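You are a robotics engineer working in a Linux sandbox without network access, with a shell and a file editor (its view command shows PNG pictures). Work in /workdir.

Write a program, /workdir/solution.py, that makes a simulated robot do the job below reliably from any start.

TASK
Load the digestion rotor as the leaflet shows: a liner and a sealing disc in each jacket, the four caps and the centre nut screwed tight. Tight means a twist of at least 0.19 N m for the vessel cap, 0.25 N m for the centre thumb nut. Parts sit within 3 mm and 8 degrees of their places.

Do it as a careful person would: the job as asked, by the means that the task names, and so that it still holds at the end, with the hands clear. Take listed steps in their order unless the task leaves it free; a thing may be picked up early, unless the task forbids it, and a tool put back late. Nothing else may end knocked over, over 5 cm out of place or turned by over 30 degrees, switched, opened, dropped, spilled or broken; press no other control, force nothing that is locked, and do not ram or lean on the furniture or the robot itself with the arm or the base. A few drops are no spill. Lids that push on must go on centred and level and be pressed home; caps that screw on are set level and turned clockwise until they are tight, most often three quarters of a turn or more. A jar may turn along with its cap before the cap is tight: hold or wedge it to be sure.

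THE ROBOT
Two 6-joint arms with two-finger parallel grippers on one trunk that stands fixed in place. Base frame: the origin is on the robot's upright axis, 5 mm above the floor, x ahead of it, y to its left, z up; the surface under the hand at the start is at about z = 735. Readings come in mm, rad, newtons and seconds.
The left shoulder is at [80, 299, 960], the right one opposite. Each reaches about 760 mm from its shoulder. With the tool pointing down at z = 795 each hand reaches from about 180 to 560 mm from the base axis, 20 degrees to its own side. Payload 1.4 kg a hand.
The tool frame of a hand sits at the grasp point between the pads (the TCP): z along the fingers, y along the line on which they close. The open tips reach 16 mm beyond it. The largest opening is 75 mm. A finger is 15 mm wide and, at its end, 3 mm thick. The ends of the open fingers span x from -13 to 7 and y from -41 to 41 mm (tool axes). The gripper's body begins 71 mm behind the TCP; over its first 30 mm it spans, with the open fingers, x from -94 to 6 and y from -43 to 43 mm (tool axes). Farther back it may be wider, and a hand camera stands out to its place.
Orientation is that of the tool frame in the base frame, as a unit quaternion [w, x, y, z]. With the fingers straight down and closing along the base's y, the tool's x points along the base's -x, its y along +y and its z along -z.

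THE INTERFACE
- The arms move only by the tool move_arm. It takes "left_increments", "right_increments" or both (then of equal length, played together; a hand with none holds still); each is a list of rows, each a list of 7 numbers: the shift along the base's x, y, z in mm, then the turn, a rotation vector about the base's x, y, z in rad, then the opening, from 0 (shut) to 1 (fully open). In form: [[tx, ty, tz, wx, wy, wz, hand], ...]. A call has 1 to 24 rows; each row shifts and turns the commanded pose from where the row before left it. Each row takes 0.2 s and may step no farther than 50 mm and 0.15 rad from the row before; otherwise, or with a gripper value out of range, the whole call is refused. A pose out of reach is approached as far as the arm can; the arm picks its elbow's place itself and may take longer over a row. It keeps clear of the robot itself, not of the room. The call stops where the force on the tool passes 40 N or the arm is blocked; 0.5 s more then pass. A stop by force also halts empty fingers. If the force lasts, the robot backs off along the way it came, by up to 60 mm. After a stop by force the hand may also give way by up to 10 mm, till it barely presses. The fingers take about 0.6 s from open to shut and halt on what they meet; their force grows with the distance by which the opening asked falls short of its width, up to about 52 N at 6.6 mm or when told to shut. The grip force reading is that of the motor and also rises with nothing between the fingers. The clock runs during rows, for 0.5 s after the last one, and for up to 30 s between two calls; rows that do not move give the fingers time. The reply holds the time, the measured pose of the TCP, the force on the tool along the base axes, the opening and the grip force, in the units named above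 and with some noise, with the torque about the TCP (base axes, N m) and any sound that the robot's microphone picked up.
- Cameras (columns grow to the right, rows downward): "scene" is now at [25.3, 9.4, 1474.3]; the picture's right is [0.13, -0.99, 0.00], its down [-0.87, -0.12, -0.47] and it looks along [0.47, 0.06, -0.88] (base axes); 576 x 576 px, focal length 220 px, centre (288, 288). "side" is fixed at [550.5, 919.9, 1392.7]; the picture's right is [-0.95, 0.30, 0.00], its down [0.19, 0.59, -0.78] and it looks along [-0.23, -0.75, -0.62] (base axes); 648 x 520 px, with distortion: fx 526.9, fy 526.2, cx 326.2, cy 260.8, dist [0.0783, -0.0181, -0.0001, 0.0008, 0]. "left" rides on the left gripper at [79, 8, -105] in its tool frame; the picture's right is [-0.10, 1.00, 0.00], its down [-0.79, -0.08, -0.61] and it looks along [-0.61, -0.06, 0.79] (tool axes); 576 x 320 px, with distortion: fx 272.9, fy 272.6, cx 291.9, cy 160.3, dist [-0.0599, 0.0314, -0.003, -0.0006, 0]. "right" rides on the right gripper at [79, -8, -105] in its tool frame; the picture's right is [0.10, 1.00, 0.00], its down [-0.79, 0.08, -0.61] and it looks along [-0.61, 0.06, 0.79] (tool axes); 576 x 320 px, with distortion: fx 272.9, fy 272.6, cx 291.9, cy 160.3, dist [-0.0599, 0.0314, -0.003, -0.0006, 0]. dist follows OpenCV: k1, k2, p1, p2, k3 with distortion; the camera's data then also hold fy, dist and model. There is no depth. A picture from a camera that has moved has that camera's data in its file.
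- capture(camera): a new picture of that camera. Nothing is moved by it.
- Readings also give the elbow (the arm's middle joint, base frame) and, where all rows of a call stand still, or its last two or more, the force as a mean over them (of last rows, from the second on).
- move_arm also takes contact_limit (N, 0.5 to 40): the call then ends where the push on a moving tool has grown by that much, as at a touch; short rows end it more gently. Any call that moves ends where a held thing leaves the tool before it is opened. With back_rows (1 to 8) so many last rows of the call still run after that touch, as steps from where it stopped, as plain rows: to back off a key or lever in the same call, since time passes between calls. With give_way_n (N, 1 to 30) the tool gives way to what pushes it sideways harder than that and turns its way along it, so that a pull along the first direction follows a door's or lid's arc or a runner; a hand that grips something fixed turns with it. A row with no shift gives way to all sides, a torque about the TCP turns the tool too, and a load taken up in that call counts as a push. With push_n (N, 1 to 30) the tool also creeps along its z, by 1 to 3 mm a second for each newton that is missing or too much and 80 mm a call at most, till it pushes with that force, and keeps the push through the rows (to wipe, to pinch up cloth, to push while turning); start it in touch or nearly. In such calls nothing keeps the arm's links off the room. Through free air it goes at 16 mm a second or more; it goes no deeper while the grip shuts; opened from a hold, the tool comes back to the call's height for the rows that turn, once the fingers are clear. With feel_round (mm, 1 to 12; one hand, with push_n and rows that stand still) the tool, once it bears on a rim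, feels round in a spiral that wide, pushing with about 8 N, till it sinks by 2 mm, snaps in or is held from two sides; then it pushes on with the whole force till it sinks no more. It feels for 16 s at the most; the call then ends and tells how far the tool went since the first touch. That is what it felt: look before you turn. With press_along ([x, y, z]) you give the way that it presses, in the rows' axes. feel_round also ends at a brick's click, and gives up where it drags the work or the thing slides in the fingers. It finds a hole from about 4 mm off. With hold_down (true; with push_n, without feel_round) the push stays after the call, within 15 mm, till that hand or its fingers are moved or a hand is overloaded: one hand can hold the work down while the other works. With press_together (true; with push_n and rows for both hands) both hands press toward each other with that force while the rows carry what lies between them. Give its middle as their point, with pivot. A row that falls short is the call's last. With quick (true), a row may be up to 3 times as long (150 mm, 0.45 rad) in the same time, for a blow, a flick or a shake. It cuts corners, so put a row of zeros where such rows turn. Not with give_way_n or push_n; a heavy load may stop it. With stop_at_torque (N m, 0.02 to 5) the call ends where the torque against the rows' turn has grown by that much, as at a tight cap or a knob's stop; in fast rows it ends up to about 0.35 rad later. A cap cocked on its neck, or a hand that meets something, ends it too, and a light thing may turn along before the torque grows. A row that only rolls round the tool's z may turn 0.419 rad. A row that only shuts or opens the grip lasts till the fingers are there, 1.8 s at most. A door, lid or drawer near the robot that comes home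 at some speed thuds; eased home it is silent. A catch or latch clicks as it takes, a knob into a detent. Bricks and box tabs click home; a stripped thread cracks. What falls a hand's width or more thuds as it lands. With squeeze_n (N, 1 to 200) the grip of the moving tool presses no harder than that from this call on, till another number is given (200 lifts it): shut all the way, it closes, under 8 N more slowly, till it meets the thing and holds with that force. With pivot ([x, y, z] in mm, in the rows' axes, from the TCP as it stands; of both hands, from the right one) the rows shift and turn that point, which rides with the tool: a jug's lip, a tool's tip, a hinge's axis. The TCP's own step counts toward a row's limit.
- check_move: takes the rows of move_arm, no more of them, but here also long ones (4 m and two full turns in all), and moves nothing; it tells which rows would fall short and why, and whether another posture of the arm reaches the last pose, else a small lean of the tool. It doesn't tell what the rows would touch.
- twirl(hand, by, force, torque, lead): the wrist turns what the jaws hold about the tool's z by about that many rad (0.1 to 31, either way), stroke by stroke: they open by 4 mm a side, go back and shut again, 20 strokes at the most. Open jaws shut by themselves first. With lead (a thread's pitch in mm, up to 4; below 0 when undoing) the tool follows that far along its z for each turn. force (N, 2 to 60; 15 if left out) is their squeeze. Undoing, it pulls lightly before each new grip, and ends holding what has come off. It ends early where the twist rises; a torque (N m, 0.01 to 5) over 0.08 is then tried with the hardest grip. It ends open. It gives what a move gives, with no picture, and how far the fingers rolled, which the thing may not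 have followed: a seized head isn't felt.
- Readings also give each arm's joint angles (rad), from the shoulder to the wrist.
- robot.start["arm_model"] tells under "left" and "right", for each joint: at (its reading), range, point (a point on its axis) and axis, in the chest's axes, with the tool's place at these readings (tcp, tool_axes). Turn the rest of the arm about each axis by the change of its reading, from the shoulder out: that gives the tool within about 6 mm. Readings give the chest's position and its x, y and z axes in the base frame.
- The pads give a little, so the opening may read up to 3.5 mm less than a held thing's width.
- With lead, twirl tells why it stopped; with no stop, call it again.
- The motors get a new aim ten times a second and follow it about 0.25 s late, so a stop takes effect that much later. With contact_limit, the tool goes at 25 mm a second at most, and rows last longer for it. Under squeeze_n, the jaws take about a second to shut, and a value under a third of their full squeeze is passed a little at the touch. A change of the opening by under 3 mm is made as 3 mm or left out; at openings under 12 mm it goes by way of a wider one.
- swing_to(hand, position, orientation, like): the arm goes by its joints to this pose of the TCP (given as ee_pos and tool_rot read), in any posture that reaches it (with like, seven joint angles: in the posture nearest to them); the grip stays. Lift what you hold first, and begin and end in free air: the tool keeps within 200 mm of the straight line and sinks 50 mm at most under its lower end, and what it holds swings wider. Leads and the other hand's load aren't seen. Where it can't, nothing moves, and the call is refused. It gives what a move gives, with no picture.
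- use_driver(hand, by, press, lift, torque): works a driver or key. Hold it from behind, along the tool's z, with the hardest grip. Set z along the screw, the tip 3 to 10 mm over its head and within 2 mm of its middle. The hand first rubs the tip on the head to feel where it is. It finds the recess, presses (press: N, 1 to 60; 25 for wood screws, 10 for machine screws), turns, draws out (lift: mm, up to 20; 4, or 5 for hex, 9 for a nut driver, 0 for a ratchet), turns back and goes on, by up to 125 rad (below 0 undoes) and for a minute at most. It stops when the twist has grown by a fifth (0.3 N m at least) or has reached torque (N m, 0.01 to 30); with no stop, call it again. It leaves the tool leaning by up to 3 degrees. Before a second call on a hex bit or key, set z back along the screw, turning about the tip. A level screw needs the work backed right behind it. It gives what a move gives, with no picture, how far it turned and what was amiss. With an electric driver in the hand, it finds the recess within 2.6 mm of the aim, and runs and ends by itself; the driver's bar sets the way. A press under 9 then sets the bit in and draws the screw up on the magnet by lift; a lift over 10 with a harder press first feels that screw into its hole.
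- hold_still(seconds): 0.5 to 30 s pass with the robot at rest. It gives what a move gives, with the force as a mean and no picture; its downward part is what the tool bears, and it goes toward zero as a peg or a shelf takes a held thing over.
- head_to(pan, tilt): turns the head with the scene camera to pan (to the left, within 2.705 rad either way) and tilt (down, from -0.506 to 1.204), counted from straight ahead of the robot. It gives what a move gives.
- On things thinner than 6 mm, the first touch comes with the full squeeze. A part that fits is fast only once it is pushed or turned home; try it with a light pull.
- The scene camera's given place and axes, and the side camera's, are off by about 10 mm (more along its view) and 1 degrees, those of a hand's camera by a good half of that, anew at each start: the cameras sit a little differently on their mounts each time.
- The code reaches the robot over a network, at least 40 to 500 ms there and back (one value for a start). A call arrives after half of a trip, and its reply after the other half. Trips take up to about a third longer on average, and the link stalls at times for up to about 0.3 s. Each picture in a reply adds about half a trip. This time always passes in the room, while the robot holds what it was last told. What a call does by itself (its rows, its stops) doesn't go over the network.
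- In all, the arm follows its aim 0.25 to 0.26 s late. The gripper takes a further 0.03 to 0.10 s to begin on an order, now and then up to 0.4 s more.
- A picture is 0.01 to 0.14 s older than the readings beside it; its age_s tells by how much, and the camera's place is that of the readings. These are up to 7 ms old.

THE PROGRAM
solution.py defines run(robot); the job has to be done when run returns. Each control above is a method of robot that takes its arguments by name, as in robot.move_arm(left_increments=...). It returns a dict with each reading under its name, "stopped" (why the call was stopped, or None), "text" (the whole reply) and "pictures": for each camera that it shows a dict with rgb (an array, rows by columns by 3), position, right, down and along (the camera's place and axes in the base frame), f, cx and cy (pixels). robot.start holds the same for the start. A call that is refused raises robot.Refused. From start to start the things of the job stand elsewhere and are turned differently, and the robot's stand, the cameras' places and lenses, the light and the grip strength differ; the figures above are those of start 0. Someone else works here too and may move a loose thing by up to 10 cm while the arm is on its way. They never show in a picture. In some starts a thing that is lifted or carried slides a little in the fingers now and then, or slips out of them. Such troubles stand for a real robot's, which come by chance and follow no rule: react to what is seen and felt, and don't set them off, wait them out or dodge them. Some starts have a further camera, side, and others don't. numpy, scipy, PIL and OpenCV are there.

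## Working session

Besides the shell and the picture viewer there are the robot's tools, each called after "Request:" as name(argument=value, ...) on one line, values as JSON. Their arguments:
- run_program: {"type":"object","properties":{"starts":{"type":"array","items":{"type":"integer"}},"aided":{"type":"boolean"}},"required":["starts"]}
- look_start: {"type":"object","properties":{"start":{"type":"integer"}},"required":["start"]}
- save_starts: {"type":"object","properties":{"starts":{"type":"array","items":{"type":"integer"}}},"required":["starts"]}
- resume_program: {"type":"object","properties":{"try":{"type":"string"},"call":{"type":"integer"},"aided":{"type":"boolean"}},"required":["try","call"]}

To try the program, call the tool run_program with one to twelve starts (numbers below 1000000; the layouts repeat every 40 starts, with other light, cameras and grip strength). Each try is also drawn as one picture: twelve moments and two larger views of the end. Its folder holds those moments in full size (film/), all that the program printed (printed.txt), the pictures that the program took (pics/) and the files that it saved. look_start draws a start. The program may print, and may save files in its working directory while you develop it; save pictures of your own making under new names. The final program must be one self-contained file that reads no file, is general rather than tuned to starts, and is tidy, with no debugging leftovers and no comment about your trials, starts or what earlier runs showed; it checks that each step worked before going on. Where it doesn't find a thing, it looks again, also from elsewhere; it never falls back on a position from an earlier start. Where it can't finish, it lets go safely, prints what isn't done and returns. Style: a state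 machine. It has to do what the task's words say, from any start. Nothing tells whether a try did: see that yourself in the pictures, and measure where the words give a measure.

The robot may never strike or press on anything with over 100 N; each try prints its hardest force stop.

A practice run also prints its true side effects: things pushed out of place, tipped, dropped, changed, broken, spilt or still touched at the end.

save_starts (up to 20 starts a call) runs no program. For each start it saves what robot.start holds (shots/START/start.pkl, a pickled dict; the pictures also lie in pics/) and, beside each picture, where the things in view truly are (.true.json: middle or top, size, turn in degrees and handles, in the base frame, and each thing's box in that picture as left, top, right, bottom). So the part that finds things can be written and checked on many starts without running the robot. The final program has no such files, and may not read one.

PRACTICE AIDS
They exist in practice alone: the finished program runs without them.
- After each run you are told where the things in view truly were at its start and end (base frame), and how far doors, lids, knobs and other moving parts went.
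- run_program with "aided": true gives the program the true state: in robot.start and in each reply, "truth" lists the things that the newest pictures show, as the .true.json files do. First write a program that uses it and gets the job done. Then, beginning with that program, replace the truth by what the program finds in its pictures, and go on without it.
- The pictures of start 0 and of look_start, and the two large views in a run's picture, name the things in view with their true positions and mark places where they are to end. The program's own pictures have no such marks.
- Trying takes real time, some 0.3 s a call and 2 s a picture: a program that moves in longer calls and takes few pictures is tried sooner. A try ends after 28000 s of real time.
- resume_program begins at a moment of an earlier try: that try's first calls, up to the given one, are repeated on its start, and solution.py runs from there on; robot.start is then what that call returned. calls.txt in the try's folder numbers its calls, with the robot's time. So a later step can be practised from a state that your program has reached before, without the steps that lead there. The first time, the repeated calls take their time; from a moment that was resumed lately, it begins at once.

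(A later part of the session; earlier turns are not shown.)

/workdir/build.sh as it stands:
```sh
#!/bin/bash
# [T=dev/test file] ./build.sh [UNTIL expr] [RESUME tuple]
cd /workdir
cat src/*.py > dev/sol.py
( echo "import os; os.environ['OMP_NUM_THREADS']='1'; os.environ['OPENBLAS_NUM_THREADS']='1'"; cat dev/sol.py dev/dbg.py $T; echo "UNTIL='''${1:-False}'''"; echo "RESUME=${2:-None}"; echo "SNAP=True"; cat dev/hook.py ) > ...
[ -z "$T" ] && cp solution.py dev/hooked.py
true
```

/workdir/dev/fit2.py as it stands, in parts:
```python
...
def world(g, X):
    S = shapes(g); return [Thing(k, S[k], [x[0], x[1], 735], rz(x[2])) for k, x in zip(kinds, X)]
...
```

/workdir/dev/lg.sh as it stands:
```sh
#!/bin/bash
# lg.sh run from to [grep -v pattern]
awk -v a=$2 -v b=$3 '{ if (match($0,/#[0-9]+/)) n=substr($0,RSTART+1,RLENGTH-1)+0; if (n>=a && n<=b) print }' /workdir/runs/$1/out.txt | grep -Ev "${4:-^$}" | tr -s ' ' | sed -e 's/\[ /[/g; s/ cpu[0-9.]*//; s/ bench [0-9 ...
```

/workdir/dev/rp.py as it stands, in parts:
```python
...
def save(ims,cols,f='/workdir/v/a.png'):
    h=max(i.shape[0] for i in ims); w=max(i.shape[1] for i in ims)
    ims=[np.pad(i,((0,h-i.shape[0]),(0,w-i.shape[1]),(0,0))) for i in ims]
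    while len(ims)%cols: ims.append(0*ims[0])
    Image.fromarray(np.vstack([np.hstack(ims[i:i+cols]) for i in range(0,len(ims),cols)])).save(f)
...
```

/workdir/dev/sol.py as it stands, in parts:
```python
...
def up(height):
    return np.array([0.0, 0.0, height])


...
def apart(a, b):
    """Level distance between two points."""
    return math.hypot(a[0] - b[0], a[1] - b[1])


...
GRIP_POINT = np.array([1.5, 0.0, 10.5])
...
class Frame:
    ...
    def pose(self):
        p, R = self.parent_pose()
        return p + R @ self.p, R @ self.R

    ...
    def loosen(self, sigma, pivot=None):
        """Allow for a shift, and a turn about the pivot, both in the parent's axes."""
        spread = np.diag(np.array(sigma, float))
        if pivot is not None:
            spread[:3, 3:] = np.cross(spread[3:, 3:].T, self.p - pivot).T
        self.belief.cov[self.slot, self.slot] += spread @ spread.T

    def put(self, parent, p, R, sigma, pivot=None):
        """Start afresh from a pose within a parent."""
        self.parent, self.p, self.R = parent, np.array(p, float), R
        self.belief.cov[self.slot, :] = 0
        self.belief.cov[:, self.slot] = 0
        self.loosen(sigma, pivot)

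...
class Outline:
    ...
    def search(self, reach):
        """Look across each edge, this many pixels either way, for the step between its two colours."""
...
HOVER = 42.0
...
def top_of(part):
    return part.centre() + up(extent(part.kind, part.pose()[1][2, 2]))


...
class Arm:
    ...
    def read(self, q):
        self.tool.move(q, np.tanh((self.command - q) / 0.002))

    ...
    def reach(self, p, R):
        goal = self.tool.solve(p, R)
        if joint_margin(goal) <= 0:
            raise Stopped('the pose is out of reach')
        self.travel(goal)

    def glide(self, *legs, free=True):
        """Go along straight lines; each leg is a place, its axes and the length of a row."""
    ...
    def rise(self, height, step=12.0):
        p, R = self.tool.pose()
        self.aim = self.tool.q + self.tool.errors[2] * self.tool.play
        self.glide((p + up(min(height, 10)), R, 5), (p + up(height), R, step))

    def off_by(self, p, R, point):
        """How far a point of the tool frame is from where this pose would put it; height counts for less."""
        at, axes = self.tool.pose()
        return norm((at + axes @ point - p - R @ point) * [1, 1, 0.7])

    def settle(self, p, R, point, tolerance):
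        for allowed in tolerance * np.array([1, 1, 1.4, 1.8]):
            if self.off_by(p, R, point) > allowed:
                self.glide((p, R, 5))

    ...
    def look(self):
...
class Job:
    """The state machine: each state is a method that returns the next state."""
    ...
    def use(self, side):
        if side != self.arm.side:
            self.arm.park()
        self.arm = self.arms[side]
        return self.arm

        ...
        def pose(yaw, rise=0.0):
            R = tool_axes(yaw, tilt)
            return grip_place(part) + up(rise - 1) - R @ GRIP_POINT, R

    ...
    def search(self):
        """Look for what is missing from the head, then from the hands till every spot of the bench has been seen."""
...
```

```bash
cd /workdir && cat > dev/drags.py <<'E'
import glob,re,sys
import numpy as np
for f in sorted(glob.glob('/workdir/runs/%s/out.txt'%sys.argv[1])):
    L=open(f).read().split('\n'); i=0
    while i<len(L):
        if L[i].startswith('==') and ' drag ' in L[i]:
            j=i+1; tr=[]; n=0
            while j<len(L) and not L[j].startswith('=='):
                m=re.search(r'truth \[(.*?)\]',L[j])
                if m: tr.append(np.array([float(x) for x in m.group(1).split(',')]))
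                n+='look' in L[j]
                j+=1
            print(f.split('/')[-2], re.sub(r'\s+',' ',re.sub(r't\d+ w\d+','',L[i][3:])), 'looks',n, 'moved', (tr[-1]-tr[0]) if len(tr)>1 else None)
            i=j
        else: i+=1
E
python dev/drags.py '0[23]*'
```

```text
030_start126 #319 drag liner 16 [ 241.5 -110.7 752.7] right cost 25.1 tilt -0.05 yaw 0.76 [ 255.4 -131.3 770. ] looks 7 moved [ 35. -33.   0.]
030_start89 #397 drag liner 13 [669.3 451.9 755.1] left cost 38.0 tilt 0.85 yaw 0.71 [659.2 510.2 772.4] looks 3 moved None
031_start116 #563 drag cap 8 [771.8 -49.9 742.6] right cost 27.9 tilt 1.15 yaw 1.80 [729.3 -92.3 780.7] looks 5 moved [-10.  -5.   0.]
031_start116 #577 drag cap 8 [761.1 -57.1 742.6] right cost 26.9 tilt 1.15 yaw 1.47 [705.6 -80.1 780.6] looks 4 moved [-8. -3.  0.]
031_start116 #589 drag cap 8 [753.1 -59.7 742.8] right cost 26.6 tilt 1.15 yaw 1.47 [697.6 -82.7 780.9] looks 4 moved [-11.  -4.   0.]
031_start88 #18 drag sealing disc 12 [723.8 -20.8 738.9] right cost 31.6 tilt 0.90 yaw 2.26 [700.8 -76.2 756.9] looks 5 moved [ -9. -18.   0.]
031_start88 #35 drag sealing disc 12 [714.1 -39.6 739. ] right cost 28.1 tilt 0.90 yaw 2.24 [691.2 -95. 757. ] looks 4 moved [-5. -9.  0.]
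031_start88 #46 drag sealing disc 12 [710. -48.2 740. ] right cost 27.6 tilt 0.90 yaw 2.23 [ 687.1 -103.7 758. ] looks 3 moved [-7. -7.  0.]
031_start88 #56 drag sealing disc 12 [702.9 -54.4 740.1] right cost 27.0 tilt 1.05 yaw 1.48 [ 680. -109.9 758.1] looks 5 moved [ -5. -22.   0.]
032_start146 #115 drag jacket 3 [600.6 289.9 749.3] left cost 25.6 tilt 0.55 yaw -0.01 [644. 287.5 769.3] looks 3 moved [-2.  0.  0.]
032_start146 #125 drag jacket 3 [602.8 301.9 749.4] left cost 25.5 tilt 0.45 yaw 0.02 [630.7 286.1 769.5] looks 4 moved [  0. -12.   0.]
032_start146 #137 drag jacket 3 [602.8 287.1 749.7] left cost 25.6 tilt 0.50 yaw 0.92 [647. 284.6 769.8] looks 3 moved [ 1. -2.  0.]
032_start146 #150 drag jacket 3 [605.6 364. 749.9] left cost 25.6 tilt 0.55 yaw -0.52 [662.9 301.1 770. ] looks 3 moved [-1.  0.  0.]
032_start146 #160 drag jacket 3 [608.6 356.1 750. ] left cost 25.4 tilt 0.40 yaw 0.13 [565.3 273.7 770. ] looks 3 moved [0. 0. 0.]
032_start146 #170 drag jacket 3 [604.6 364.5 749.9] left cost 25.6 tilt 0.50 yaw 0.91 [646.7 282.1 769.9] looks 3 moved [ 0. -2.  0.]
032_start146 #179 drag jacket 3 [600.9 354.4 749.9] left cost 25.7 tilt 0.55 yaw -0.69 [659.6 314.5 769.9] looks 3 moved [1. 0. 0.]
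032_start146 #188 drag jacket 3 [606.9 354.3 750. ] left cost 25.4 tilt 0.35 yaw 0.48 [564. 271.9 770. ] looks 3 moved [-1.  0.  0.]
036_start38 #531 drag jacket 1 [442.4 378.7 754.4] left cost 25.0 tilt 0.00 yaw 0.34 [399.6 376.3 774.4] looks 7 moved [-25. -36.   0.]
036_start39 #543 drag sealing disc 11 [462.4 254. 746.8] left cost 25.0 tilt 0.00 yaw -0.15 [402.4 254. 746.8] looks 7 moved [-43.  -1.   0.]
036_start39 #561 drag sealing disc 12 [407.9 310.2 746.7] left cost 25.0 tilt 0.00 yaw -0.09 [352.4 287.2 746.8] looks 7 moved [-32. -19.   0.]
036_start39 #578 drag sealing disc 12 [375.6 291.9 746.8] left cost 29.0 tilt 0.00 yaw -0.07 [320.2 314.8 746.8] looks 7 moved [-29.  17.   0.]
036_start39 #595 drag sealing disc 11 [419.9 255.5 746.9] left cost 29.0 tilt 0.00 yaw -0.24 [359.9 255.5 746.9] looks 7 moved [-36.  -1.   0.]
036_start39 #613 drag sealing disc 12 [346.6 309.4 746.8] left cost 33.0 tilt 0.00 yaw -0.09 [406.6 309.4 746.9] looks 7 moved [44.  0.  0.]
036_start39 #630 drag sealing disc 11 [382.5 254.5 746.9] left cost 33.0 tilt 0.00 yaw -0.26 [340. 296.9 746.9] looks 7 moved [ 7. 54.  0.]
036_start39 #647 drag sealing disc 12 [390.8 308.2 746.8] left cost 37.5 tilt 0.40 yaw 0.32 [390.8 368.1 746.8] looks 7 moved [16. 50.  0.]
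036_start39 #664 drag sealing disc 11 [359.6 289. 746.9] left cost 37.0 tilt 0.00 yaw -0.08 [336.6 344.5 746.9] looks 7 moved [-12.  45.   0.]
036_start39 #681 drag sealing disc 12 [407.4 359.3 747. ] left cost 41.0 tilt 0.00 yaw 0.05 [384.5 303.9 747.1] looks 7 moved [-13. -42.   0.]
036_start39 #698 drag sealing disc 11 [348.5 333.8 746.9] left cost 41.0 tilt 0.00 yaw 0.24 [325.5 278.4 747. ] looks 7 moved [-11. -44.   0.]
036_start39 #715 drag sealing disc 12 [393.5 316. 747. ] left cost 45.0 tilt 0.00 yaw -0.07 [393.5 256. 747.1] looks 7 moved [  2. -53.   0.]
036_start39 #733 drag sealing disc 11 [336.5 289.8 747. ] left cost 45.0 tilt 0.00 yaw -0.08 [378.9 332.2 747. ] looks 7 moved [28. 31.  0.]
036_start39 #750 drag sealing disc 12 [394.7 263.8 746.8] left cost 49.0 tilt 0.00 yaw -0.23 [334.7 263.8 746.9] looks 7 moved [-32.  -1.   0.]
036_start39 #767 drag sealing disc 11 [365.4 319.9 747. ] left cost 49.0 tilt 0.00 yaw -0.05 [310. 296.9 747. ] looks 7 moved [-25. -17.   0.]
036_start39 #784 drag sealing disc 11 [339.9 305. 747. ] left cost 53.0 tilt 0.00 yaw -0.02 [382.3 347.4 747. ] looks 7 moved [25. 33.  0.]
036_start39 #801 drag sealing disc 12 [362.3 262.6 746.9] left cost 53.0 tilt 0.00 yaw -0.16 [319.8 305. 747.1] looks 7 moved [-21.  33.   0.]
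036_start46 #554 drag sealing disc 12 [457.1 397.9 750.4] left cost 25.0 tilt 0.00 yaw 0.20 [414.7 355.5 750.4] looks 7 moved [-29. -34.   0.]
036_start46 #572 drag sealing disc 12 [427.7 364.5 750.4] left cost 29.0 tilt 0.00 yaw 0.13 [385.2 322.1 750.5] looks 7 moved [-27. -33.   0.]
036_start46 #591 drag sealing disc 12 [401. 331.6 750.4] left cost 33.0 tilt 0.00 yaw 0.05 [358.5 289.1 750.5] looks 7 moved [-23. -32.   0.]
036_start46 #608 drag sealing disc 12 [377.5 299.9 750.4] left cost 37.0 tilt 0.00 yaw -0.02 [317.4 299.9 750.5] looks 7 moved [-33.   0.   0.]
036_start46 #625 drag sealing disc 12 [343.3 299.8 750.3] left cost 41.0 tilt 0.00 yaw -0.02 [403.2 299.8 750.4] looks 7 moved [44.  0.  0.]
036_start46 #642 drag sealing disc 12 [386.9 299.9 750.2] left cost 45.0 tilt 0.00 yaw -0.02 [326.9 299.8 750.3] looks 7 moved [-37.  -1.   0.]
036_start46 #660 drag sealing disc 12 [349.8 299.3 750.2] left cost 49.0 tilt 0.00 yaw -0.02 [409.7 299.3 750.4] looks 7 moved [41.  0.  0.]
036_start46 #677 drag sealing disc 12 [392.1 299.6 750.2] left cost 53.0 tilt 0.00 yaw -0.02 [332. 299.5 750.4] looks 7 moved [-34.   0.   0.]
036_start48 #20 drag sealing disc 11 [727.3 -25.8 731.7] right cost 32.2 tilt 0.90 yaw 2.25 [704.3 -81.3 749.7] looks 4 moved [-1. -3.  0.]
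036_start48 #34 drag sealing disc 11 [725. -30.7 734.8] right cost 29.9 tilt 0.90 yaw -0.94 [682.6 -73.2 752.8] looks 4 moved [-4. -3.  0.]
036_start48 #48 drag sealing disc 11 [721.5 -35.9 734.9] right cost 28.6 tilt 0.90 yaw -0.94 [679. -78.4 752.9] looks 4 moved [-4. -3.  0.]
036_start48 #62 drag sealing disc 11 [716.9 -39.3 734.8] right cost 28.6 tilt 0.85 yaw -1.48 [674.5 -81.8 752.8] looks 4 moved [-2. -2.  0.]
036_start48 #73 drag sealing disc 11 [715.1 -43.5 734.6] right cost 28.9 tilt 0.80 yaw -1.47 [692.2 -98.9 752.6] looks 4 moved [ 0. -3.  0.]
036_start48 #85 drag sealing disc 11 [713.8 -47.6 734.9] right cost 28.4 tilt 0.80 yaw -1.22 [671.4 -90. 753. ] looks 4 moved [-2. -2.  0.]
036_start50 #275 drag liner 15 [623.3 273.3 751.4] left cost 25.5 tilt 0.45 yaw 0.64 [628.8 297.3 770.1] looks 3 moved [-1.  9.  0.]
036_start50 #291 drag liner 15 [620.4 283.9 751.2] left cost 29.5 tilt 0.45 yaw 0.15 [604.5 191.6 770.5] looks 4 moved [ 0. -5.  0.]
036_start50 #308 drag liner 15 [620.3 276.1 751. ] left cost 33.5 tilt 0.45 yaw 0.64 [627.2 299.4 770.6] looks 4 moved [ 9. 20.  0.]
036_start50 #556 drag sealing disc 9 [313.7 96.7 756.3] right cost 25.1 tilt 0.10 yaw 1.16 [290.7 41.2 756.3] looks 7 moved [-16. -42.   0.]
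036_start50 #576 drag sealing disc 9 [298. 55.9 756. ] right cost 29.0 tilt 0.00 yaw 1.34 [298. -4.1 756.1] looks 7 moved [  4. -44.   0.]
036_start50 #597 drag sealing disc 9 [301.4 12.2 755.7] right cost 33.1 tilt 0.00 yaw 1.57 [301.4 -47.8 755.8] looks 7 moved [  6. -48.   0.]
036_start50 #615 drag sealing disc 9 [306.6 -35.3 755.6] left cost 37.1 tilt 0.10 yaw -1.39 [306.6 24.6 755.6] looks 7 moved [ 8. 45.  0.]
036_start50 #635 drag sealing disc 9 [315.2 8.3 755.4] right cost 41.3 tilt 0.20 yaw 1.49 [315.2 -51.7 755.5] looks 7 moved [ 11. -43.   0.]
036_start50 #659 drag sealing disc 9 [325.6 -33.7 755.3] left cost 45.1 tilt 0.05 yaw -1.52 [302.6 21.7 755.4] looks 7 moved [-13.  42.   0.]
036_start50 #677 drag sealing disc 9 [312.5 7.2 755.3] right cost 49.2 tilt 0.15 yaw 1.50 [312.5 -52.8 755.3] looks 7 moved [ 10. -44.   0.]
036_start50 #697 drag sealing disc 9 [322.2 -35.3 755.2] left cost 53.1 tilt 0.05 yaw -1.37 [299.2 20.1 755.2] looks 7 moved [-14.  39.   0.]
036_start51 #763 drag liner 15 [770.4 84.7 764.3] left cost 27.3 tilt 1.15 yaw -2.01 [720.8 97.2 784.9] looks 4 moved [-10.  -3.   0.]
036_start51 #780 drag liner 15 [758.7 80.6 763.8] left cost 31.6 tilt 1.10 yaw -2.04 [720.7 73.8 784.5] looks 4 moved [ 5. -9.  0.]
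036_start51 #794 drag liner 15 [763. 73.1 763.6] left cost 35.2 tilt 1.10 yaw -2.05 [713.5 85.6 784.2] looks 4 moved [-12.  -3.   0.]
036_start51 #806 drag liner 15 [752. 70.2 763.5] left cost 38.9 tilt 1.05 yaw -2.08 [702.1 82.7 784.2] looks 4 moved [-14.  -2.   0.]
036_start51 #819 drag liner 15 [738.8 68.3 763.2] left cost 42.5 tilt 1.05 yaw -1.58 [687.9 81. 783.8] looks 4 moved [-15.  -1.   0.]
036_start51 #830 drag liner 15 [723.8 65.7 762.9] left cost 46.2 tilt 1.00 yaw -0.49 [685.7 59. 783.6] looks 3 moved [-15.   1.   0.]
036_start51 #846 drag liner 15 [708.8 67.3 762.5] left cost 50.0 tilt 0.95 yaw -0.59 [670.3 60.6 783.3] looks 3 moved [ 0. -1.  0.]
036_start51 #856 drag liner 15 [706.1 68.8 762.1] left cost 54.0 tilt 0.95 yaw -0.49 [666.8 62.2 782.9] looks 3 moved [0. 0. 0.]
036_start51 #929 drag liner 16 [707.2 66.6 763.1] left cost 26.0 tilt 0.95 yaw -0.59 [670.6 59.7 780.4] looks 3 moved [0. 0. 0.]
036_start51 #941 drag liner 16 [702.9 69.5 762.9] left cost 30.0 tilt 0.95 yaw -0.59 [668.2 62.2 780.3] looks 3 moved [0. 0. 0.]
036_start51 #952 drag liner 16 [704. 67.9 762.4] left cost 34.0 tilt 0.95 yaw -0.59 [669.6 60.6 779.8] looks 3 moved [0. 0. 0.]
036_start51 #961 drag liner 16 [704. 68.3 762.2] left cost 38.0 tilt 0.95 yaw -0.59 [669.4 61. 779.6] looks 3 moved [-5. -2.  0.]
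036_start51 #971 drag liner 16 [695.1 67.6 762. ] left cost 42.0 tilt 0.95 yaw -0.30 [652.3 78.3 779.5] looks 3 moved [-4.  0.  0.]
036_start51 #980 drag liner 16 [686.6 66.6 762. ] left cost 46.0 tilt 0.95 yaw -0.30 [642.7 98.9 779.8] looks 3 moved [-2.  0.  0.]
036_start51 #989 drag liner 16 [681.1 69.5 762. ] left cost 49.9 tilt 0.90 yaw -0.30 [639.3 100.5 779.9] looks 3 moved [0. 0. 0.]
036_start51 #1000 drag liner 16 [682.1 68.4 762.2] left cost 53.9 tilt 0.90 yaw -0.30 [639.8 99.7 780.4] looks 3 moved [0. 0. 0.]
037_start44 #294 drag liner 16 [600.9 22.4 760.4] left cost 25.9 tilt 0.85 yaw -0.57 [591.2 50. 781.3] looks 3 moved [ 0. -3.  0.]
037_start44 #303 drag liner 16 [603.3 19.8 760.3] right cost 29.9 tilt 0.75 yaw 0.80 [593.5 -37.8 781. ] looks 3 moved None
037_start45 #360 drag liner 16 [734.7 317.7 777.1] left cost 42.2 tilt 1.20 yaw -0.62 [808.8 363.9 789.2] looks 0 moved None
037_start45 #364 drag liner 16 [734.7 317.7 777.1] left cost 46.2 tilt 1.20 yaw -0.62 [808.8 363.9 789.1] looks 0 moved None
037_start45 #368 drag liner 16 [734.7 317.8 777.1] left cost 50.2 tilt 1.20 yaw -0.62 [808.8 364. 789.1] looks 0 moved None
037_start45 #372 drag liner 16 [734.7 317.8 777.1] left cost 54.2 tilt 1.20 yaw -0.62 [808.8 364. 789.1] looks 1 moved None
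037_start45 #378 drag liner 16 [734.7 317.8 777.1] left cost 58.2 tilt 1.20 yaw -0.62 [808.8 364. 789.1] looks 3 moved None
037_start45 #390 drag liner 16 [740.3 320.1 777.1] left cost 62.3 tilt 1.20 yaw -0.62 [814.4 366.3 789.1] looks 3 moved None
037_start45 #400 drag liner 16 [745.8 322.4 777.1] left cost 66.2 tilt 1.20 yaw -0.61 [806.9 388. 789.1] looks 3 moved None
037_start45 #410 drag liner 16 [750.1 326.6 777.1] left cost 71.5 tilt 1.15 yaw -1.39 [824.2 372.8 789.1] looks 3 moved None
037_start46 #418 drag liner 16 [206.5 145.8 782. ] left cost 39.6 tilt -0.45 yaw -1.48 [214.1 193.2 814.4] looks 0 moved None
037_start46 #422 drag liner 16 [206.5 145.8 782. ] left cost 47.2 tilt -0.65 yaw -1.64 [214.1 193.2 814.4] looks 0 moved None
037_start46 #426 drag liner 16 [206.5 145.8 782. ] left cost 54.9 tilt -0.65 yaw 1.18 [214.1 193.2 814.4] looks 0 moved None
037_start46 #430 drag liner 16 [206.5 145.8 782. ] right cost 60.5 tilt 1.10 yaw 1.75 [214.1 108.4 814.4] looks 0 moved None
037_start46 #436 drag liner 16 [206.5 145.8 782. ] left cost 65.0 tilt -0.30 yaw -1.53 [227.1 173.8 814.4] looks 0 moved None
037_start46 #442 drag liner 16 [206.5 145.8 782. ] right cost 69.2 tilt 0.00 yaw 0.01 [214.1 108.4 814.4] looks 0 moved None
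037_start46 #448 drag liner 16 [206.5 145.8 782. ] right cost 73.3 tilt 0.70 yaw 0.63 [214.1 108.4 814.4] looks 0 moved None
037_start46 #452 drag liner 16 [206.5 145.8 782. ] right cost 77.7 tilt 0.25 yaw 0.06 [214.1 108.4 814.4] looks 0 moved None
037_start48 #20 drag sealing disc 11 [727. -25.4 730.5] right cost 32.5 tilt 0.90 yaw 2.25 [704.1 -80.8 748.5] looks 4 moved [-3. -6.  0.]
037_start48 #34 drag sealing disc 11 [723.1 -32.6 734.4] right cost 28.7 tilt 0.90 yaw -0.94 [680.7 -75.1 752.4] looks 4 moved [-4. -3.  0.]
037_start48 #48 drag sealing disc 11 [720.1 -38.8 733.6] right cost 28.6 tilt 0.90 yaw -0.95 [677.7 -81.3 751.6] looks 4 moved [-3. -2.  0.]
037_start48 #60 drag sealing disc 11 [716.4 -41.5 733.7] right cost 29.0 tilt 0.90 yaw 2.24 [693.5 -96.9 751.7] looks 4 moved [-2. -4.  0.]
037_start48 #72 drag sealing disc 11 [712.9 -44.6 733.5] right cost 28.8 tilt 0.80 yaw -1.47 [ 689.9 -100.1 751.5] looks 4 moved [ 0. -2.  0.]
037_start48 #84 drag sealing disc 11 [712.9 -49.5 733.9] right cost 28.1 tilt 0.80 yaw -1.22 [670.5 -92. 752. ] looks 4 moved [-2. -2.  0.]
037_start48 #493 drag liner 13 [646.6 503.4 750.7] left cost 25.9 tilt 0.85 yaw 0.36 [630.7 485.1 771.2] looks 3 moved [0. 0. 0.]
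037_start48 #508 drag liner 13 [646.1 501.7 750.6] left cost 29.9 tilt 0.85 yaw 0.35 [630.2 483.5 771. ] looks 3 moved [0. 0. 0.]
037_start48 #517 drag liner 13 [644.8 498.3 750.6] left cost 33.9 tilt 0.85 yaw 0.35 [628.7 480.4 770.8] looks 3 moved [0. 0. 0.]
037_start48 #533 drag liner 13 [643.7 502.9 750.7] left cost 37.9 tilt 0.85 yaw 0.36 [627.7 484.8 771.1] looks 3 moved [0. 0. 0.]
037_start48 #543 drag liner 13 [644.3 499.3 750.6] left cost 41.9 tilt 0.85 yaw 0.35 [628.2 481.5 770.8] looks 3 moved [0. 0. 0.]
037_start48 #559 drag liner 13 [642.8 502.2 750.7] left cost 45.9 tilt 0.85 yaw 0.36 [626.9 484.2 771.2] looks 3 moved [0. 0. 0.]
037_start48 #568 drag liner 13 [642.8 498.4 750.7] left cost 49.9 tilt 0.85 yaw 0.35 [626.7 480.5 770.9] looks 3 moved [0. 0. 0.]
037_start48 #584 drag liner 13 [642.4 503.2 751.2] left cost 53.9 tilt 0.85 yaw 0.36 [626.2 485.3 771.6] looks 3 moved [0. 0. 0.]
037_start50 #249 drag liner 15 [652.1 324.2 748.8] left cost 25.7 tilt 0.65 yaw 0.78 [626.7 313.4 769.6] looks 4 moved [-8. -4.  0.]
037_start50 #272 drag liner 15 [644.8 321.1 749.1] left cost 29.7 tilt 0.65 yaw 0.02 [618.6 310.7 770. ] looks 5 moved [ -9. -13.   0.]
037_start50 #285 drag liner 15 [633.3 304.9 749.2] left cost 33.6 tilt 0.60 yaw 0.20 [626.6 281.6 770.1] looks 5 moved [ -8. -20.   0.]
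037_start52 #873 drag liner 16 [586.5 114. 746.8] left cost 25.8 tilt 0.35 yaw -0.34 [566.5 203.9 767.9] looks 3 moved [0. 1. 0.]
037_start52 #883 drag liner 16 [586.3 115.4 746.5] left cost 29.5 tilt 0.30 yaw -0.34 [566.2 205.2 767.2] looks 4 moved [-4.  5.  0.]
037_start52 #894 drag liner 16 [583.3 120.5 746.3] left cost 34.0 tilt 0.25 yaw -0.32 [563.1 210.3 766.8] looks 4 moved [ 1. 12.  0.]
037_start52 #906 drag liner 16 [583.5 131.2 746.1] left cost 37.4 tilt 0.35 yaw -0.16 [540.7 216.7 766.5] looks 3 moved [-4.  3.  0.]
```

```bash
cd /workdir && cat > dev/T_drag.py <<'E'
_par = [(9, 1, 3), (18, 4, 3), (4, 4, 3), (9, 12, 3), (18, 1, 3), (4, 1, 3)]
def drag(self):
    depth, row, gap = _par.pop(0); print('PAR', depth, row, gap)
    plan, part, (offset, R) = self.plan, self.plan.part, self.plan.dragging
    arm = self.use(plan.side)
    self.setbacks[part, 'drag'] += 1
    arm.gap, step = gap, (plan.spot - top_of(part)) / 5
    arm.reach(top_of(part) + offset + up(25), R)
    part.loosen([2, 2, 0, 0, 0, 0])
    arm.look()
    if part.parent is None or arm.off_by(top_of(part) + offset + up(25), R, GRIP_POINT) > 15:
        return self.choose
    start = top_of(part) + offset
    arm.settle(start + up(9), R, GRIP_POINT, 2)
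    arm.glide((start - up(depth), R, 4), free=False)
    for count in range(1, 6):
        arm.glide((start + count * step - up(depth), R, row), free=False)
        part.put(self.world.bench, part.p + step / 2, part.R, [6, 6, .2, .003, .003, .1])
        view = arm.look()
        print('OFF', arm.tool.pose()[0] - top_of(part) - offset)
        if part.seen_in is not view or apart(arm.tool.pose()[0], top_of(part) + offset) > 6:
            break
    part.flats_known = False
    arm.rise(HOVER)
    arm.look()
    return self.choose
Job.drag = drag
E
T="dev/T_drag.py" ./build.sh "name=='inspect' or name=='approach'"
```

```text
(no output)
```

Request:
run_program(starts=[48], aided=true)

```text
start 48: the program crashed; ended at 0 s after 0 calls; force stops 0; side effects: none; picture: runs/038_start48/film.png
truly, at the start (base frame, mm): pressure jacket middle [347.0, 135.0, 779.0], turned -33.0 degrees; sample liner middle [652.0, 400.0, 775.0], turned -144.0 degrees; sealing disc middle [461.0, 112.0, 748.0], turned -130.0 degrees; pressure jacket middle [559.0, 176.0, 779.0], turned -6.0 degrees; sample liner middle [471.0, 354.0, 775.0], turned 22.0 degrees; sealing disc middle [370.0, -38.0, 748.0], turned 49.0 degrees; pressure jacket middle [543.0, 415.0, 779.0], turned 155.0 degrees; sample liner middle [493.0, 209.0, 775.0], turned -97.0 degrees; sealing disc middle [718.0, -20.0, 748.0], turned -170.0 degrees; pressure jacket middle [534.0, 341.0, 779.0], turned 173.0 degrees; sample liner middle [558.0, 94.0, 775.0], turned -169.0 degrees; sealing disc middle [370.0, 226.0, 748.0], turned 177.0 degrees; rotor shield middle [744.0, -241.0, 751.0], turned 21.0 degrees; vessel cap middle [560.0, -341.0, 758.0], turned -49.0 degrees; vessel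 cap middle [541.0, -552.0, 758.0], turned -128.0 degrees; vessel cap middle [396.0, -335.0, 758.0], turned 160.0 degrees
truly, at the end (base frame, mm): pressure jacket middle [347.0, 135.0, 779.0], turned -33.0 degrees; sample liner middle [652.0, 400.0, 775.0], turned -144.0 degrees; sealing disc middle [461.0, 112.0, 748.0], turned -130.0 degrees; pressure jacket middle [559.0, 176.0, 779.0], turned -6.0 degrees; sample liner middle [471.0, 354.0, 775.0], turned 22.0 degrees; sealing disc middle [370.0, -38.0, 748.0], turned 49.0 degrees; pressure jacket middle [543.0, 415.0, 779.0], turned 155.0 degrees; sample liner middle [493.0, 209.0, 775.0], turned -97.0 degrees; sealing disc middle [718.0, -20.0, 748.0], turned -170.0 degrees; pressure jacket middle [534.0, 341.0, 779.0], turned 173.0 degrees; sample liner middle [558.0, 94.0, 775.0], turned -169.0 degrees; sealing disc middle [370.0, 226.0, 748.0], turned 177.0 degrees; rotor shield middle [744.0, -241.0, 751.0], turned 21.0 degrees; vessel cap middle [560.0, -341.0, 758.0], turned -49.0 degrees; vessel cap middle [541.0, -552.0, 758.0], turned -128.0 degrees; vessel cap middle [396.0, -335.0, 758.0], turned 160.0 degrees
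Traceback (most recent call last):
  File "solution.py", line 2427
    UNTIL='''name=='inspect' or name=='approach''''
                                                  ^
SyntaxError: unterminated string literal (detected at line 2427)
```

```bash
cd /workdir && T="dev/T_drag.py" ./build.sh "name in ('inspect','approach')" && python -c "import ast;ast.parse(open('solution.py').read())"
```

```text
(no output)
```

Request:
run_program(starts=[48], aided=true)

```text
start 48: the program ran to its end; ended at 116 s after 55 calls; force stops 0; side effects: none; picture: runs/039_start48/film.png
truly, at the start (base frame, mm): pressure jacket middle [347.0, 135.0, 779.0], turned -33.0 degrees; sample liner middle [652.0, 400.0, 775.0], turned -144.0 degrees; sealing disc middle [461.0, 112.0, 748.0], turned -130.0 degrees; pressure jacket middle [559.0, 176.0, 779.0], turned -6.0 degrees; sample liner middle [471.0, 354.0, 775.0], turned 22.0 degrees; sealing disc middle [370.0, -38.0, 748.0], turned 49.0 degrees; pressure jacket middle [543.0, 415.0, 779.0], turned 155.0 degrees; sample liner middle [493.0, 209.0, 775.0], turned -97.0 degrees; sealing disc middle [718.0, -20.0, 748.0], turned -170.0 degrees; pressure jacket middle [534.0, 341.0, 779.0], turned 173.0 degrees; sample liner middle [558.0, 94.0, 775.0], turned -169.0 degrees; sealing disc middle [370.0, 226.0, 748.0], turned 177.0 degrees; rotor shield middle [744.0, -241.0, 751.0], turned 21.0 degrees; vessel cap middle [560.0, -341.0, 758.0], turned -49.0 degrees; vessel cap middle [541.0, -552.0, 758.0], turned -128.0 degrees; vessel cap middle [396.0, -335.0, 758.0], turned 160.0 degrees
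truly, at the end (base frame, mm): pressure jacket middle [347.0, 135.0, 779.0], turned -33.0 degrees; sample liner middle [652.0, 400.0, 775.0], turned -144.0 degrees; sealing disc middle [461.0, 112.0, 748.0], turned -130.0 degrees; pressure jacket middle [559.0, 176.0, 779.0], turned -6.0 degrees; sample liner middle [471.0, 354.0, 775.0], turned 22.0 degrees; sealing disc middle [370.0, -38.0, 748.0], turned 49.0 degrees; pressure jacket middle [543.0, 415.0, 779.0], turned 155.0 degrees; sample liner middle [493.0, 209.0, 775.0], turned -97.0 degrees; sealing disc middle [683.0, -59.0, 748.0], turned -171.0 degrees; pressure jacket middle [534.0, 341.0, 779.0], turned 173.0 degrees; sample liner middle [558.0, 94.0, 775.0], turned -169.0 degrees; sealing disc middle [370.0, 226.0, 748.0], turned 177.0 degrees; rotor shield middle [744.0, -241.0, 751.0], turned 21.0 degrees; vessel cap middle [560.0, -341.0, 758.0], turned -49.0 degrees; vessel cap middle [541.0, -552.0, 758.0], turned -128.0 degrees; vessel cap middle [396.0, -335.0, 758.0], turned 160.0 degrees
t115 w94 n55 [0, 0, 0, 0, 0, 0] 0 survey1 search1 choose3 drag2 approa1
```

```bash
cd /workdir && W=160 dev/lg.sh 039_start48 20 75 "look"
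```

```text
== #20 t49 w39 drag sealing disc 12 [727.2 -25.9 732.2] right cost 32.2 tilt 0.90 yaw 2.25 [704.2 -81.4 750.3]
PAR 9 1 3
 #21 move l n14 t58 p [231.5 513.9 1058.2] e [1.8 0.3 -0.5] [-7 1 2 -7 9 16] F [3 1 2] Tz 0.01 gap 74.9
 #22 move r n24 t64 p [715.3 -236.4 879.6] e [-3.5 -216.8 80.4] [-281 -355 251 218 -111 -410] F [2 0 0] Tz -0.02 gap 2.6
 #23 move r n8 t66 p [720.1 -19.5 803.9] e [1.3 0.1 4.7] [1 -5 -7 5 -8 -7] F [0 0 1] Tz -0.01 gap 2.6
 truth [718.0, -20.0, 748.0] [-6.9 5.7 5.3] yaw -170.0 2.3 tilt 0
 #25 move r n4 t68 p [712.5 -19.2 774.8] e [-1.4 -1.9 -4.6] [-1 -1 14 -6 -2 -2] F [8 3 -1] Tz -0.02 gap 2.6
 #26 move r n1 t70 p [715.2 -21.3 780.1] e [1.2 -4. 0.4] [-5 -1 -3 8 -2 -1] F [12 5 -3] Tz -0.11 gap 2.6
 #27 move r n1 t70 p [711.7 -18.6 773.6] e [-2.4 -1.1 -6.2] [0 -1 21 -10 -1 -2] F [10 3 -3] Tz -0.05 gap 2.6
 #28 move r n1 t72 p [713.6 -18.4 778.5] e [-0.6 -0.8 -1.5] [-1 2 -2 6 -1 -2] F [-12 -4 1] Tz 0.0 gap 2.6
 #29 move r n5 t73 p [718. -17.1 770.5] e [3.2 1.3 8.8] [0 -12 5 -14 -1 0] F [-7 -3 3] Tz -0.04 gap 2.6
 #30 move r n13 t77 p [714.4 -25.8 771.7] e [3.3 5.4 9.1] [5 -3 -11 -12 3 9] F [9 4 -2] Tz -0.06 gap 2.6
 truth [717.0, -22.0, 748.0] [-7.3 7.9 5.4] yaw -170.0 2.3 tilt 0
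OFF [-0.4 -1.6 1. ]
 #32 move r n11 t80 p [710.6 -35.4 771.9] e [3.9 6.4 9.6] [6 1 -20 -9 6 2] F [9 4 -2] Tz -0.04 gap 2.6
 truth [716.0, -25.0, 748.0] [-7. 8.1 5.5] yaw -171.0 1.3 tilt 0
OFF [-3.6 -8.7 0.8]
 #34 move r n6 t82 p [710.4 -33.6 811.9] e [0.3 2.1 -2.1] [3 7 -1 -12 0 -1] F [10 3 -3] Tz 0.03 gap 2.6
 truth [716.0, -25.0, 748.0] [-7.9 7.3 4.4] yaw -171.0 1.3 tilt 0
== #35 t82 w61 choose
 truth [716.0, -25.0, 748.0] [-8. 7.4 4.4] yaw -171.0 1.3 tilt 0
== #36 t82 w66 drag sealing disc 12 [724. -32.4 734.6] right cost 29.0 tilt 0.90 yaw -0.94 [681.5 -74.9 752.6]
PAR 18 4 3
 #37 move r n24 t93 p [710.4 -38. 979.2] e [-4.3 -14.5 182.2] [-13 -359 94 -23 273 1504] F [2 1 1] Tz 0.06 gap 2.6
 #38 move r n22 t98 p [715.8 -21.2 799.7] e [1. 2.3 2.8] [5 11 -34 21 -8 6] F [-14 -6 2] Tz -0.02 gap 2.6
 truth [716.0, -25.0, 748.0] [-7.8 8.2 4.4] yaw -171.0 1.3 tilt 0
 #40 move r n4 t100 p [712.2 -25.4 776.7] e [-3. 1. -3.] [3 -5 17 -3 0 3] F [2 2 2] Tz 0.01 gap 2.6
 #41 move r n1 t101 p [714.2 -25.8 776.8] e [-1.1 0.5 -3.3] [2 9 -11 10 -1 3] F [-16 -5 3] Tz -0.02 gap 2.6
 #42 move r n7 t103 p [721.3 -20.4 769.3] e [5.6 5.9 16. ] [4 -13 -8 -20 3 -2] F [-2 -1 3] Tz 0.02 gap 2.6
 #43 move r n3 t105 p [714.9 -28.9 772.2] e [7.6 5.7 18.2] [3 -16 0 -40 4 -4] F [9 4 -2] Tz -0.08 gap 2.6
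 truth [714.0, -27.0, 748.0] [-9.1 10.3 4.4] yaw -172.0 0.3 tilt 0
OFF [-0.7 1.6 0.2]
 #45 move r n3 t106 p [707.9 -37.3 771.7] e [8.5 6. 18.3] [3 -11 -11 -32 2 -8] F [11 4 -2] Tz -0.06 gap 2.6
 truth [708.0, -35.0, 748.0] [-8.9 9.6 4.4] yaw -172.0 0.3 tilt 0
OFF [-1.3 0.7 0.1]
 #47 move r n3 t108 p [699.2 -45.5 771.8] e [8.6 6.5 18.6] [4 -13 -6 -38 2 -9] F [12 5 -4] Tz -0.03 gap 2.6
 truth [700.0, -42.0, 748.0] [-9.6 9.6 4.5] yaw -172.0 0.3 tilt 0
OFF [-2.5 0.1 0.2]
 #49 move r n4 t110 p [690.9 -54.3 771.1] e [9. 6.5 18.3] [5 -11 -11 -33 -1 -9] F [8 3 -1] Tz -0.08 gap 2.6
 truth [692.0, -51.0, 748.0] [-10.6 8.8 4.4] yaw -172.0 0.3 tilt 0
OFF [-3.1 -0.3 0.2]
 #51 move r n4 t112 p [681.8 -63. 770.7] e [8.8 6.8 18.1] [5 -12 -4 -44 4 -10] F [7 3 -2] Tz -0.06 gap 2.6
 truth [684.0, -59.0, 748.0] [-10.1 8.1 4.3] yaw -172.0 0.3 tilt 0
OFF [-3.7 -1. 0.1]
 #53 move r n6 t115 p [682. -62.8 810.7] e [0.5 0.5 -1.7] [1 5 1 -12 -1 -2] F [10 5 -5] Tz -0.04 gap 2.6
 truth [683.0, -59.0, 748.0] [-10. 7.6 4.4] yaw -171.0 1.5 tilt 0
== #54 t115 w90 choose
 truth [683.0, -59.0, 748.0] [-10.1 7.6 4.5] yaw -171.0 1.5 tilt 0
== #55 t115 w94 approach sealing disc 12 [693.1 -66.6 734.5] right cost 12.7 tilt 0.80 yaw 0.39 [550. -240. 734.8]
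quit
bias
[array([-0.4, -0.4, 0.6, -0. , -0. , 0. ]), array([0.1, -0.1, 1.9, -0. , 0. , -0. ])]
errors
[[4.4 -1.7 -5.2 -55. -22. 38.9]
 [0. 1.4 0.1 2.9 2.5 0. ]
 [-2.7 -1. -0.6 -0.5 -0.9 -0.4]
 [0.2 -0.1 -0.1 -0.1 -0.1 -0.3]]
[[-1. 0.6 -1.1 -18.1 -41.6 3. ]
 [0. 0.3 1.1 0.4 4.7 0. ]
 [-2.2 -1.2 -0.7 -0.7 -1.6 -1.1]
 [0.6 0.1 0. 0.2 1.9 -1.3]]
```

```bash
cd /workdir && for f in runs/03[0-7]*/out.txt; do grep -B3 "SEATED.*False" $f | grep -E "look|SEATED" | tail -n 20 | sed "s|^|${f#runs/} |" | sed 's/out.txt//' | cut -c1-170; done
```

```text
030_start126/    #500 look left cpu0.2 bench 736.7 rotor [445.9 -48.8] -1.708 r80 s97 j94 j93 c99 c100
030_start126/       SEATED disc False 480.1 -91.3 13.9 lean 0.1 sup 0.97
030_start89/    #624 look left cpu0.3 bench 739.6 rotor [415.9  12.1] -1.649 r64 s98 j62 j56 c99
030_start89/       SEATED disc False 457.3 48.1 17.5 lean 0.0 sup 0.98
032_start138/    #554 look right cpu0.3 bench 739.4 rotor [459.7 110.4] 1.509 r88 j96 j76 j94
032_start138/       SEATED cap False 418.4 74.4 16.3 lean 0.0 sup 0.79
032_start152/    #330 look right cpu0.2 bench 738.9 rotor [449.  -86.9] -1.757 r83 s98 j94 j96 c100 d96 n93
032_start152/       SEATED disc False 478.4 -131.1 17.5 lean 1.1 sup 0.96
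033_start84/    #100 look right cpu0.2 bench 747.0 rotor [447.4  -8.3] -1.734 j78 j75 l81 !s[451.  -9.]
033_start84/       SEATED shield False 451.4 -8.5 52.6 lean 0.1 sup 0.90
036_start38/    #1032 look left cpu0.4 bench 734.8 rotor [532.5 258.8] -1.379 r81 s95 j91 j83 j92 j78 d61 !d[488. 291.] GONE d
036_start38/       SEATED disc False 487.8 290.7 47.9 lean 0.4 sup 0.70
037_start48/    #355 look left cpu0.3 bench 736.6 rotor [547.4 -62.9] -1.629 r89 j97 j93 j94 c100 d80 !l[513. -23.]
037_start48/       SEATED liner False 513.1 -23.0 117.5 lean 0.1 sup 0.93
037_start48/    #715 look left cpu0.3 bench 736.6 rotor [548.5 -64.3] -1.624 r83 j90 j95 c100 d66 !d[511. -24.] !j[-39. -39.]
037_start48/       SEATED disc False 511.0 -24.1 14.9 lean 0.2 sup 0.84
```

```bash
cd /workdir && python -c "
from PIL import Image
fs=['030_start126/v0500','030_start89/v0624','032_start138/v0554','032_start152/v0330','033_start84/v0100','037_start48/v0355']
ims=[Image.open('runs/%s.jpg'%f).resize((648,360)) for f in fs]
o=Image.new('RGB',(648*2,360*3))
for i,m in enumerate(ims): o.paste(m,(648*(i%2),360*(i//2)))
o.save('v/a.png')"; W=170 dev/lg.sh 030_start126 490 502;  W=170 dev/lg.sh 032_start138 548 556
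```

```text
 #490 move l n1 t822 p [472.5 -85. 874.9] e [-1.4 -1.4 -0.6] [-3 -1 4 -3 -3 -2] F [2 -2 -2] Tz 0.0 gap 31.3
 #491 look left rotor [446.3 -48.4] -1.707 r81 s98 j85 j89 j99 c100 c100 d100
 held [0.8 -0.1 0.2] lean 0.1 sup 1.00
 truth [470.0, -90.0, 857.0] [-8.9 3. 1.1] yaw 109.0 -18.9 tilt 0
 REL disc -0.2 0.6 -0.2 0.5
 #492 move l n1 t824 p [471.7 -85.1 874.6] e [-1.9 -1. -0.9] [-4 0 3 1 1 3] F [-2 2 0] Tz -0.05 gap 31.3
 #493 move l n1 t824 p [473.6 -83.7 874.7] e [-0.2 0.1 -0.6] [0 2 -1 2 0 3] F [-7 7 -2] Tz 0.03 gap 31.3
 #494 look left rotor [446.5 -48.4] -1.707 r79 s97 j80 j92 j91 c100 c100 d97
 held [0.9 -0.1 0.2] lean 0.1 sup 0.97
 truth [471.0, -89.0, 858.0] [-9. 3.5 1.3] yaw 109.0 -19.2 tilt 0
 REL disc -0.5 1.1 -0.0 0.5
== #494 t824 w896 insert sealing disc 12 [480. -92.5 847.7] left cost 0.4 tilt 0.50 yaw -0.65 
 #495 move l n7 t827 p [473.1 -83.7 860.1] e [-0.6 -0.1 1.1] [-1 -8 12 -8 1 1] F [-1 0 2] Tz 0.02 gap 31.3
 #496 move l n1 t828 p [473.1 -83.9 860. ] e [-0.4 0.1 3. ] [0 -8 4 1 1 1] F [-6 5 1] Tz 0.01 gap 31.3
== #496 t828 w901 release sealing disc 12 [480.3 -91.9 833.2] left cost 0.4 tilt 0.50 yaw -0.65 
 #497 move l n2 t829 p [472.6 -83.7 858.4] e [-0.9 0.4 1.5] [-1 -11 16 -8 1 1] F [3 -3 0] Tz 0.01 gap 35.5
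 #498 move l n2 t830 p [472.7 -83.6 858.3] e [-0.8 0.4 1.3] [-1 -10 15 -8 1 1] F [2 -2 1] Tz 0.04 gap 41.4
 #499 move l n5 t832 p [473.8 -84.4 886.5] e [0.7 -0.9 -1.9] [0 5 -2 -4 0 3] F [-7 5 -2] Tz -0.04 gap 41.4
== #499 t832 w904 check sealing disc 12 [480.1 -91.3 831.1] left cost 0.4 tilt 0.50 yaw -0.65 
 #500 look left rotor [445.9 -48.8] -1.708 r80 s97 j94 j93 c99 c100
 truth [471.0, -89.0, 844.0] [-9.1 2.3 3.9] yaw 109.0 -19.2 tilt 0
 SEATED disc False 480.1 -91.3 13.9 lean 0.1 sup 0.97
== #500 t832 w905 choose
 #501 look scene rotor [446.1 -48.9] -1.708 r75 s97 j79 c99 c100 c100 n100
 truth [471.0, -89.0, 844.0] [-8.8 3.8 1.8] yaw 109.0 -19.1 tilt 0
== #501 t832 w909 approach cap 5 [261.3 -266.4 736.4] left cost 0.2 tilt 0.60 yaw -1.31 
 #502 move l n14 t839 p [258.3 -257.1 826.3] e [-0.5 0.1 4.1] [-1 -14 13 -6 3 6] F [3 -9 0] Tz 0.05 gap 67.3
 #548 move r n1 t831 p [407.9 84.1 871.4] e [-2.1 -1.1 -2.9] [1 3 -2 13 2 -2] F [-3 -4 0] Tz 0.05 gap 57.4
 #549 move r n1 t832 p [410. 85.4 873.9] e [-0.1 0.1 -0.3] [-1 1 -1 1 4 -3] F [1 1 -2] Tz -0.01 gap 57.4
 #550 move r n2 t834 p [410.1 85.2 873.4] e [0. -0. -0.8] [-1 2 -1 1 2 -4] F [0 0 0] Tz 0.01 gap 47.8
 #551 move r n24 t835 p [409.1 86.1 873.1] e [0.6 -7. 8.9] [-161 -512 992 -1218 718 1406] F [0 0 0] Tz 0.0 gap 47.8 quick=True stop_at_torque=0.24
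 | stopped in row 3 (right hand): the torque grew by the amount asked; the commanded pose is now the measured one
 #552 move r n2 t836 p [409.2 86. 873.2] e [0.1 -0.1 0.1] [0 0 0 0 0 0] F [0 0 -1] Tz 0.0 gap 57.8
 #553 move r n5 t837 p [409.6 86.2 903.1] e [0. 0.3 -0.9] [1 3 -2 1 0 1] F [0 0 -3] Tz -0.01 gap 57.8
turned 18.74 of 38.85 True
 #554 look right rotor [459.7 110.4] 1.509 r88 j96 j76 j94
 SEATED cap False 418.4 74.4 16.3 lean 0.0 sup 0.79
== #554 t837 w1188 choose
 #555 look scene rotor [459.6 111. ] 1.510 r77 j81 n100
== #555 t837 w1191 approach cap 7 [402.8 -394.5 739.4] right cost 2.4 tilt 0.80 yaw -0.26 
 #556 move r n23 t844 p [402.5 -389.4 827.8] e [-1.4 0.7 1.1] [1 -10 4 8 -3 -6] F [1 1 2] Tz -0.04 gap 67.8
```

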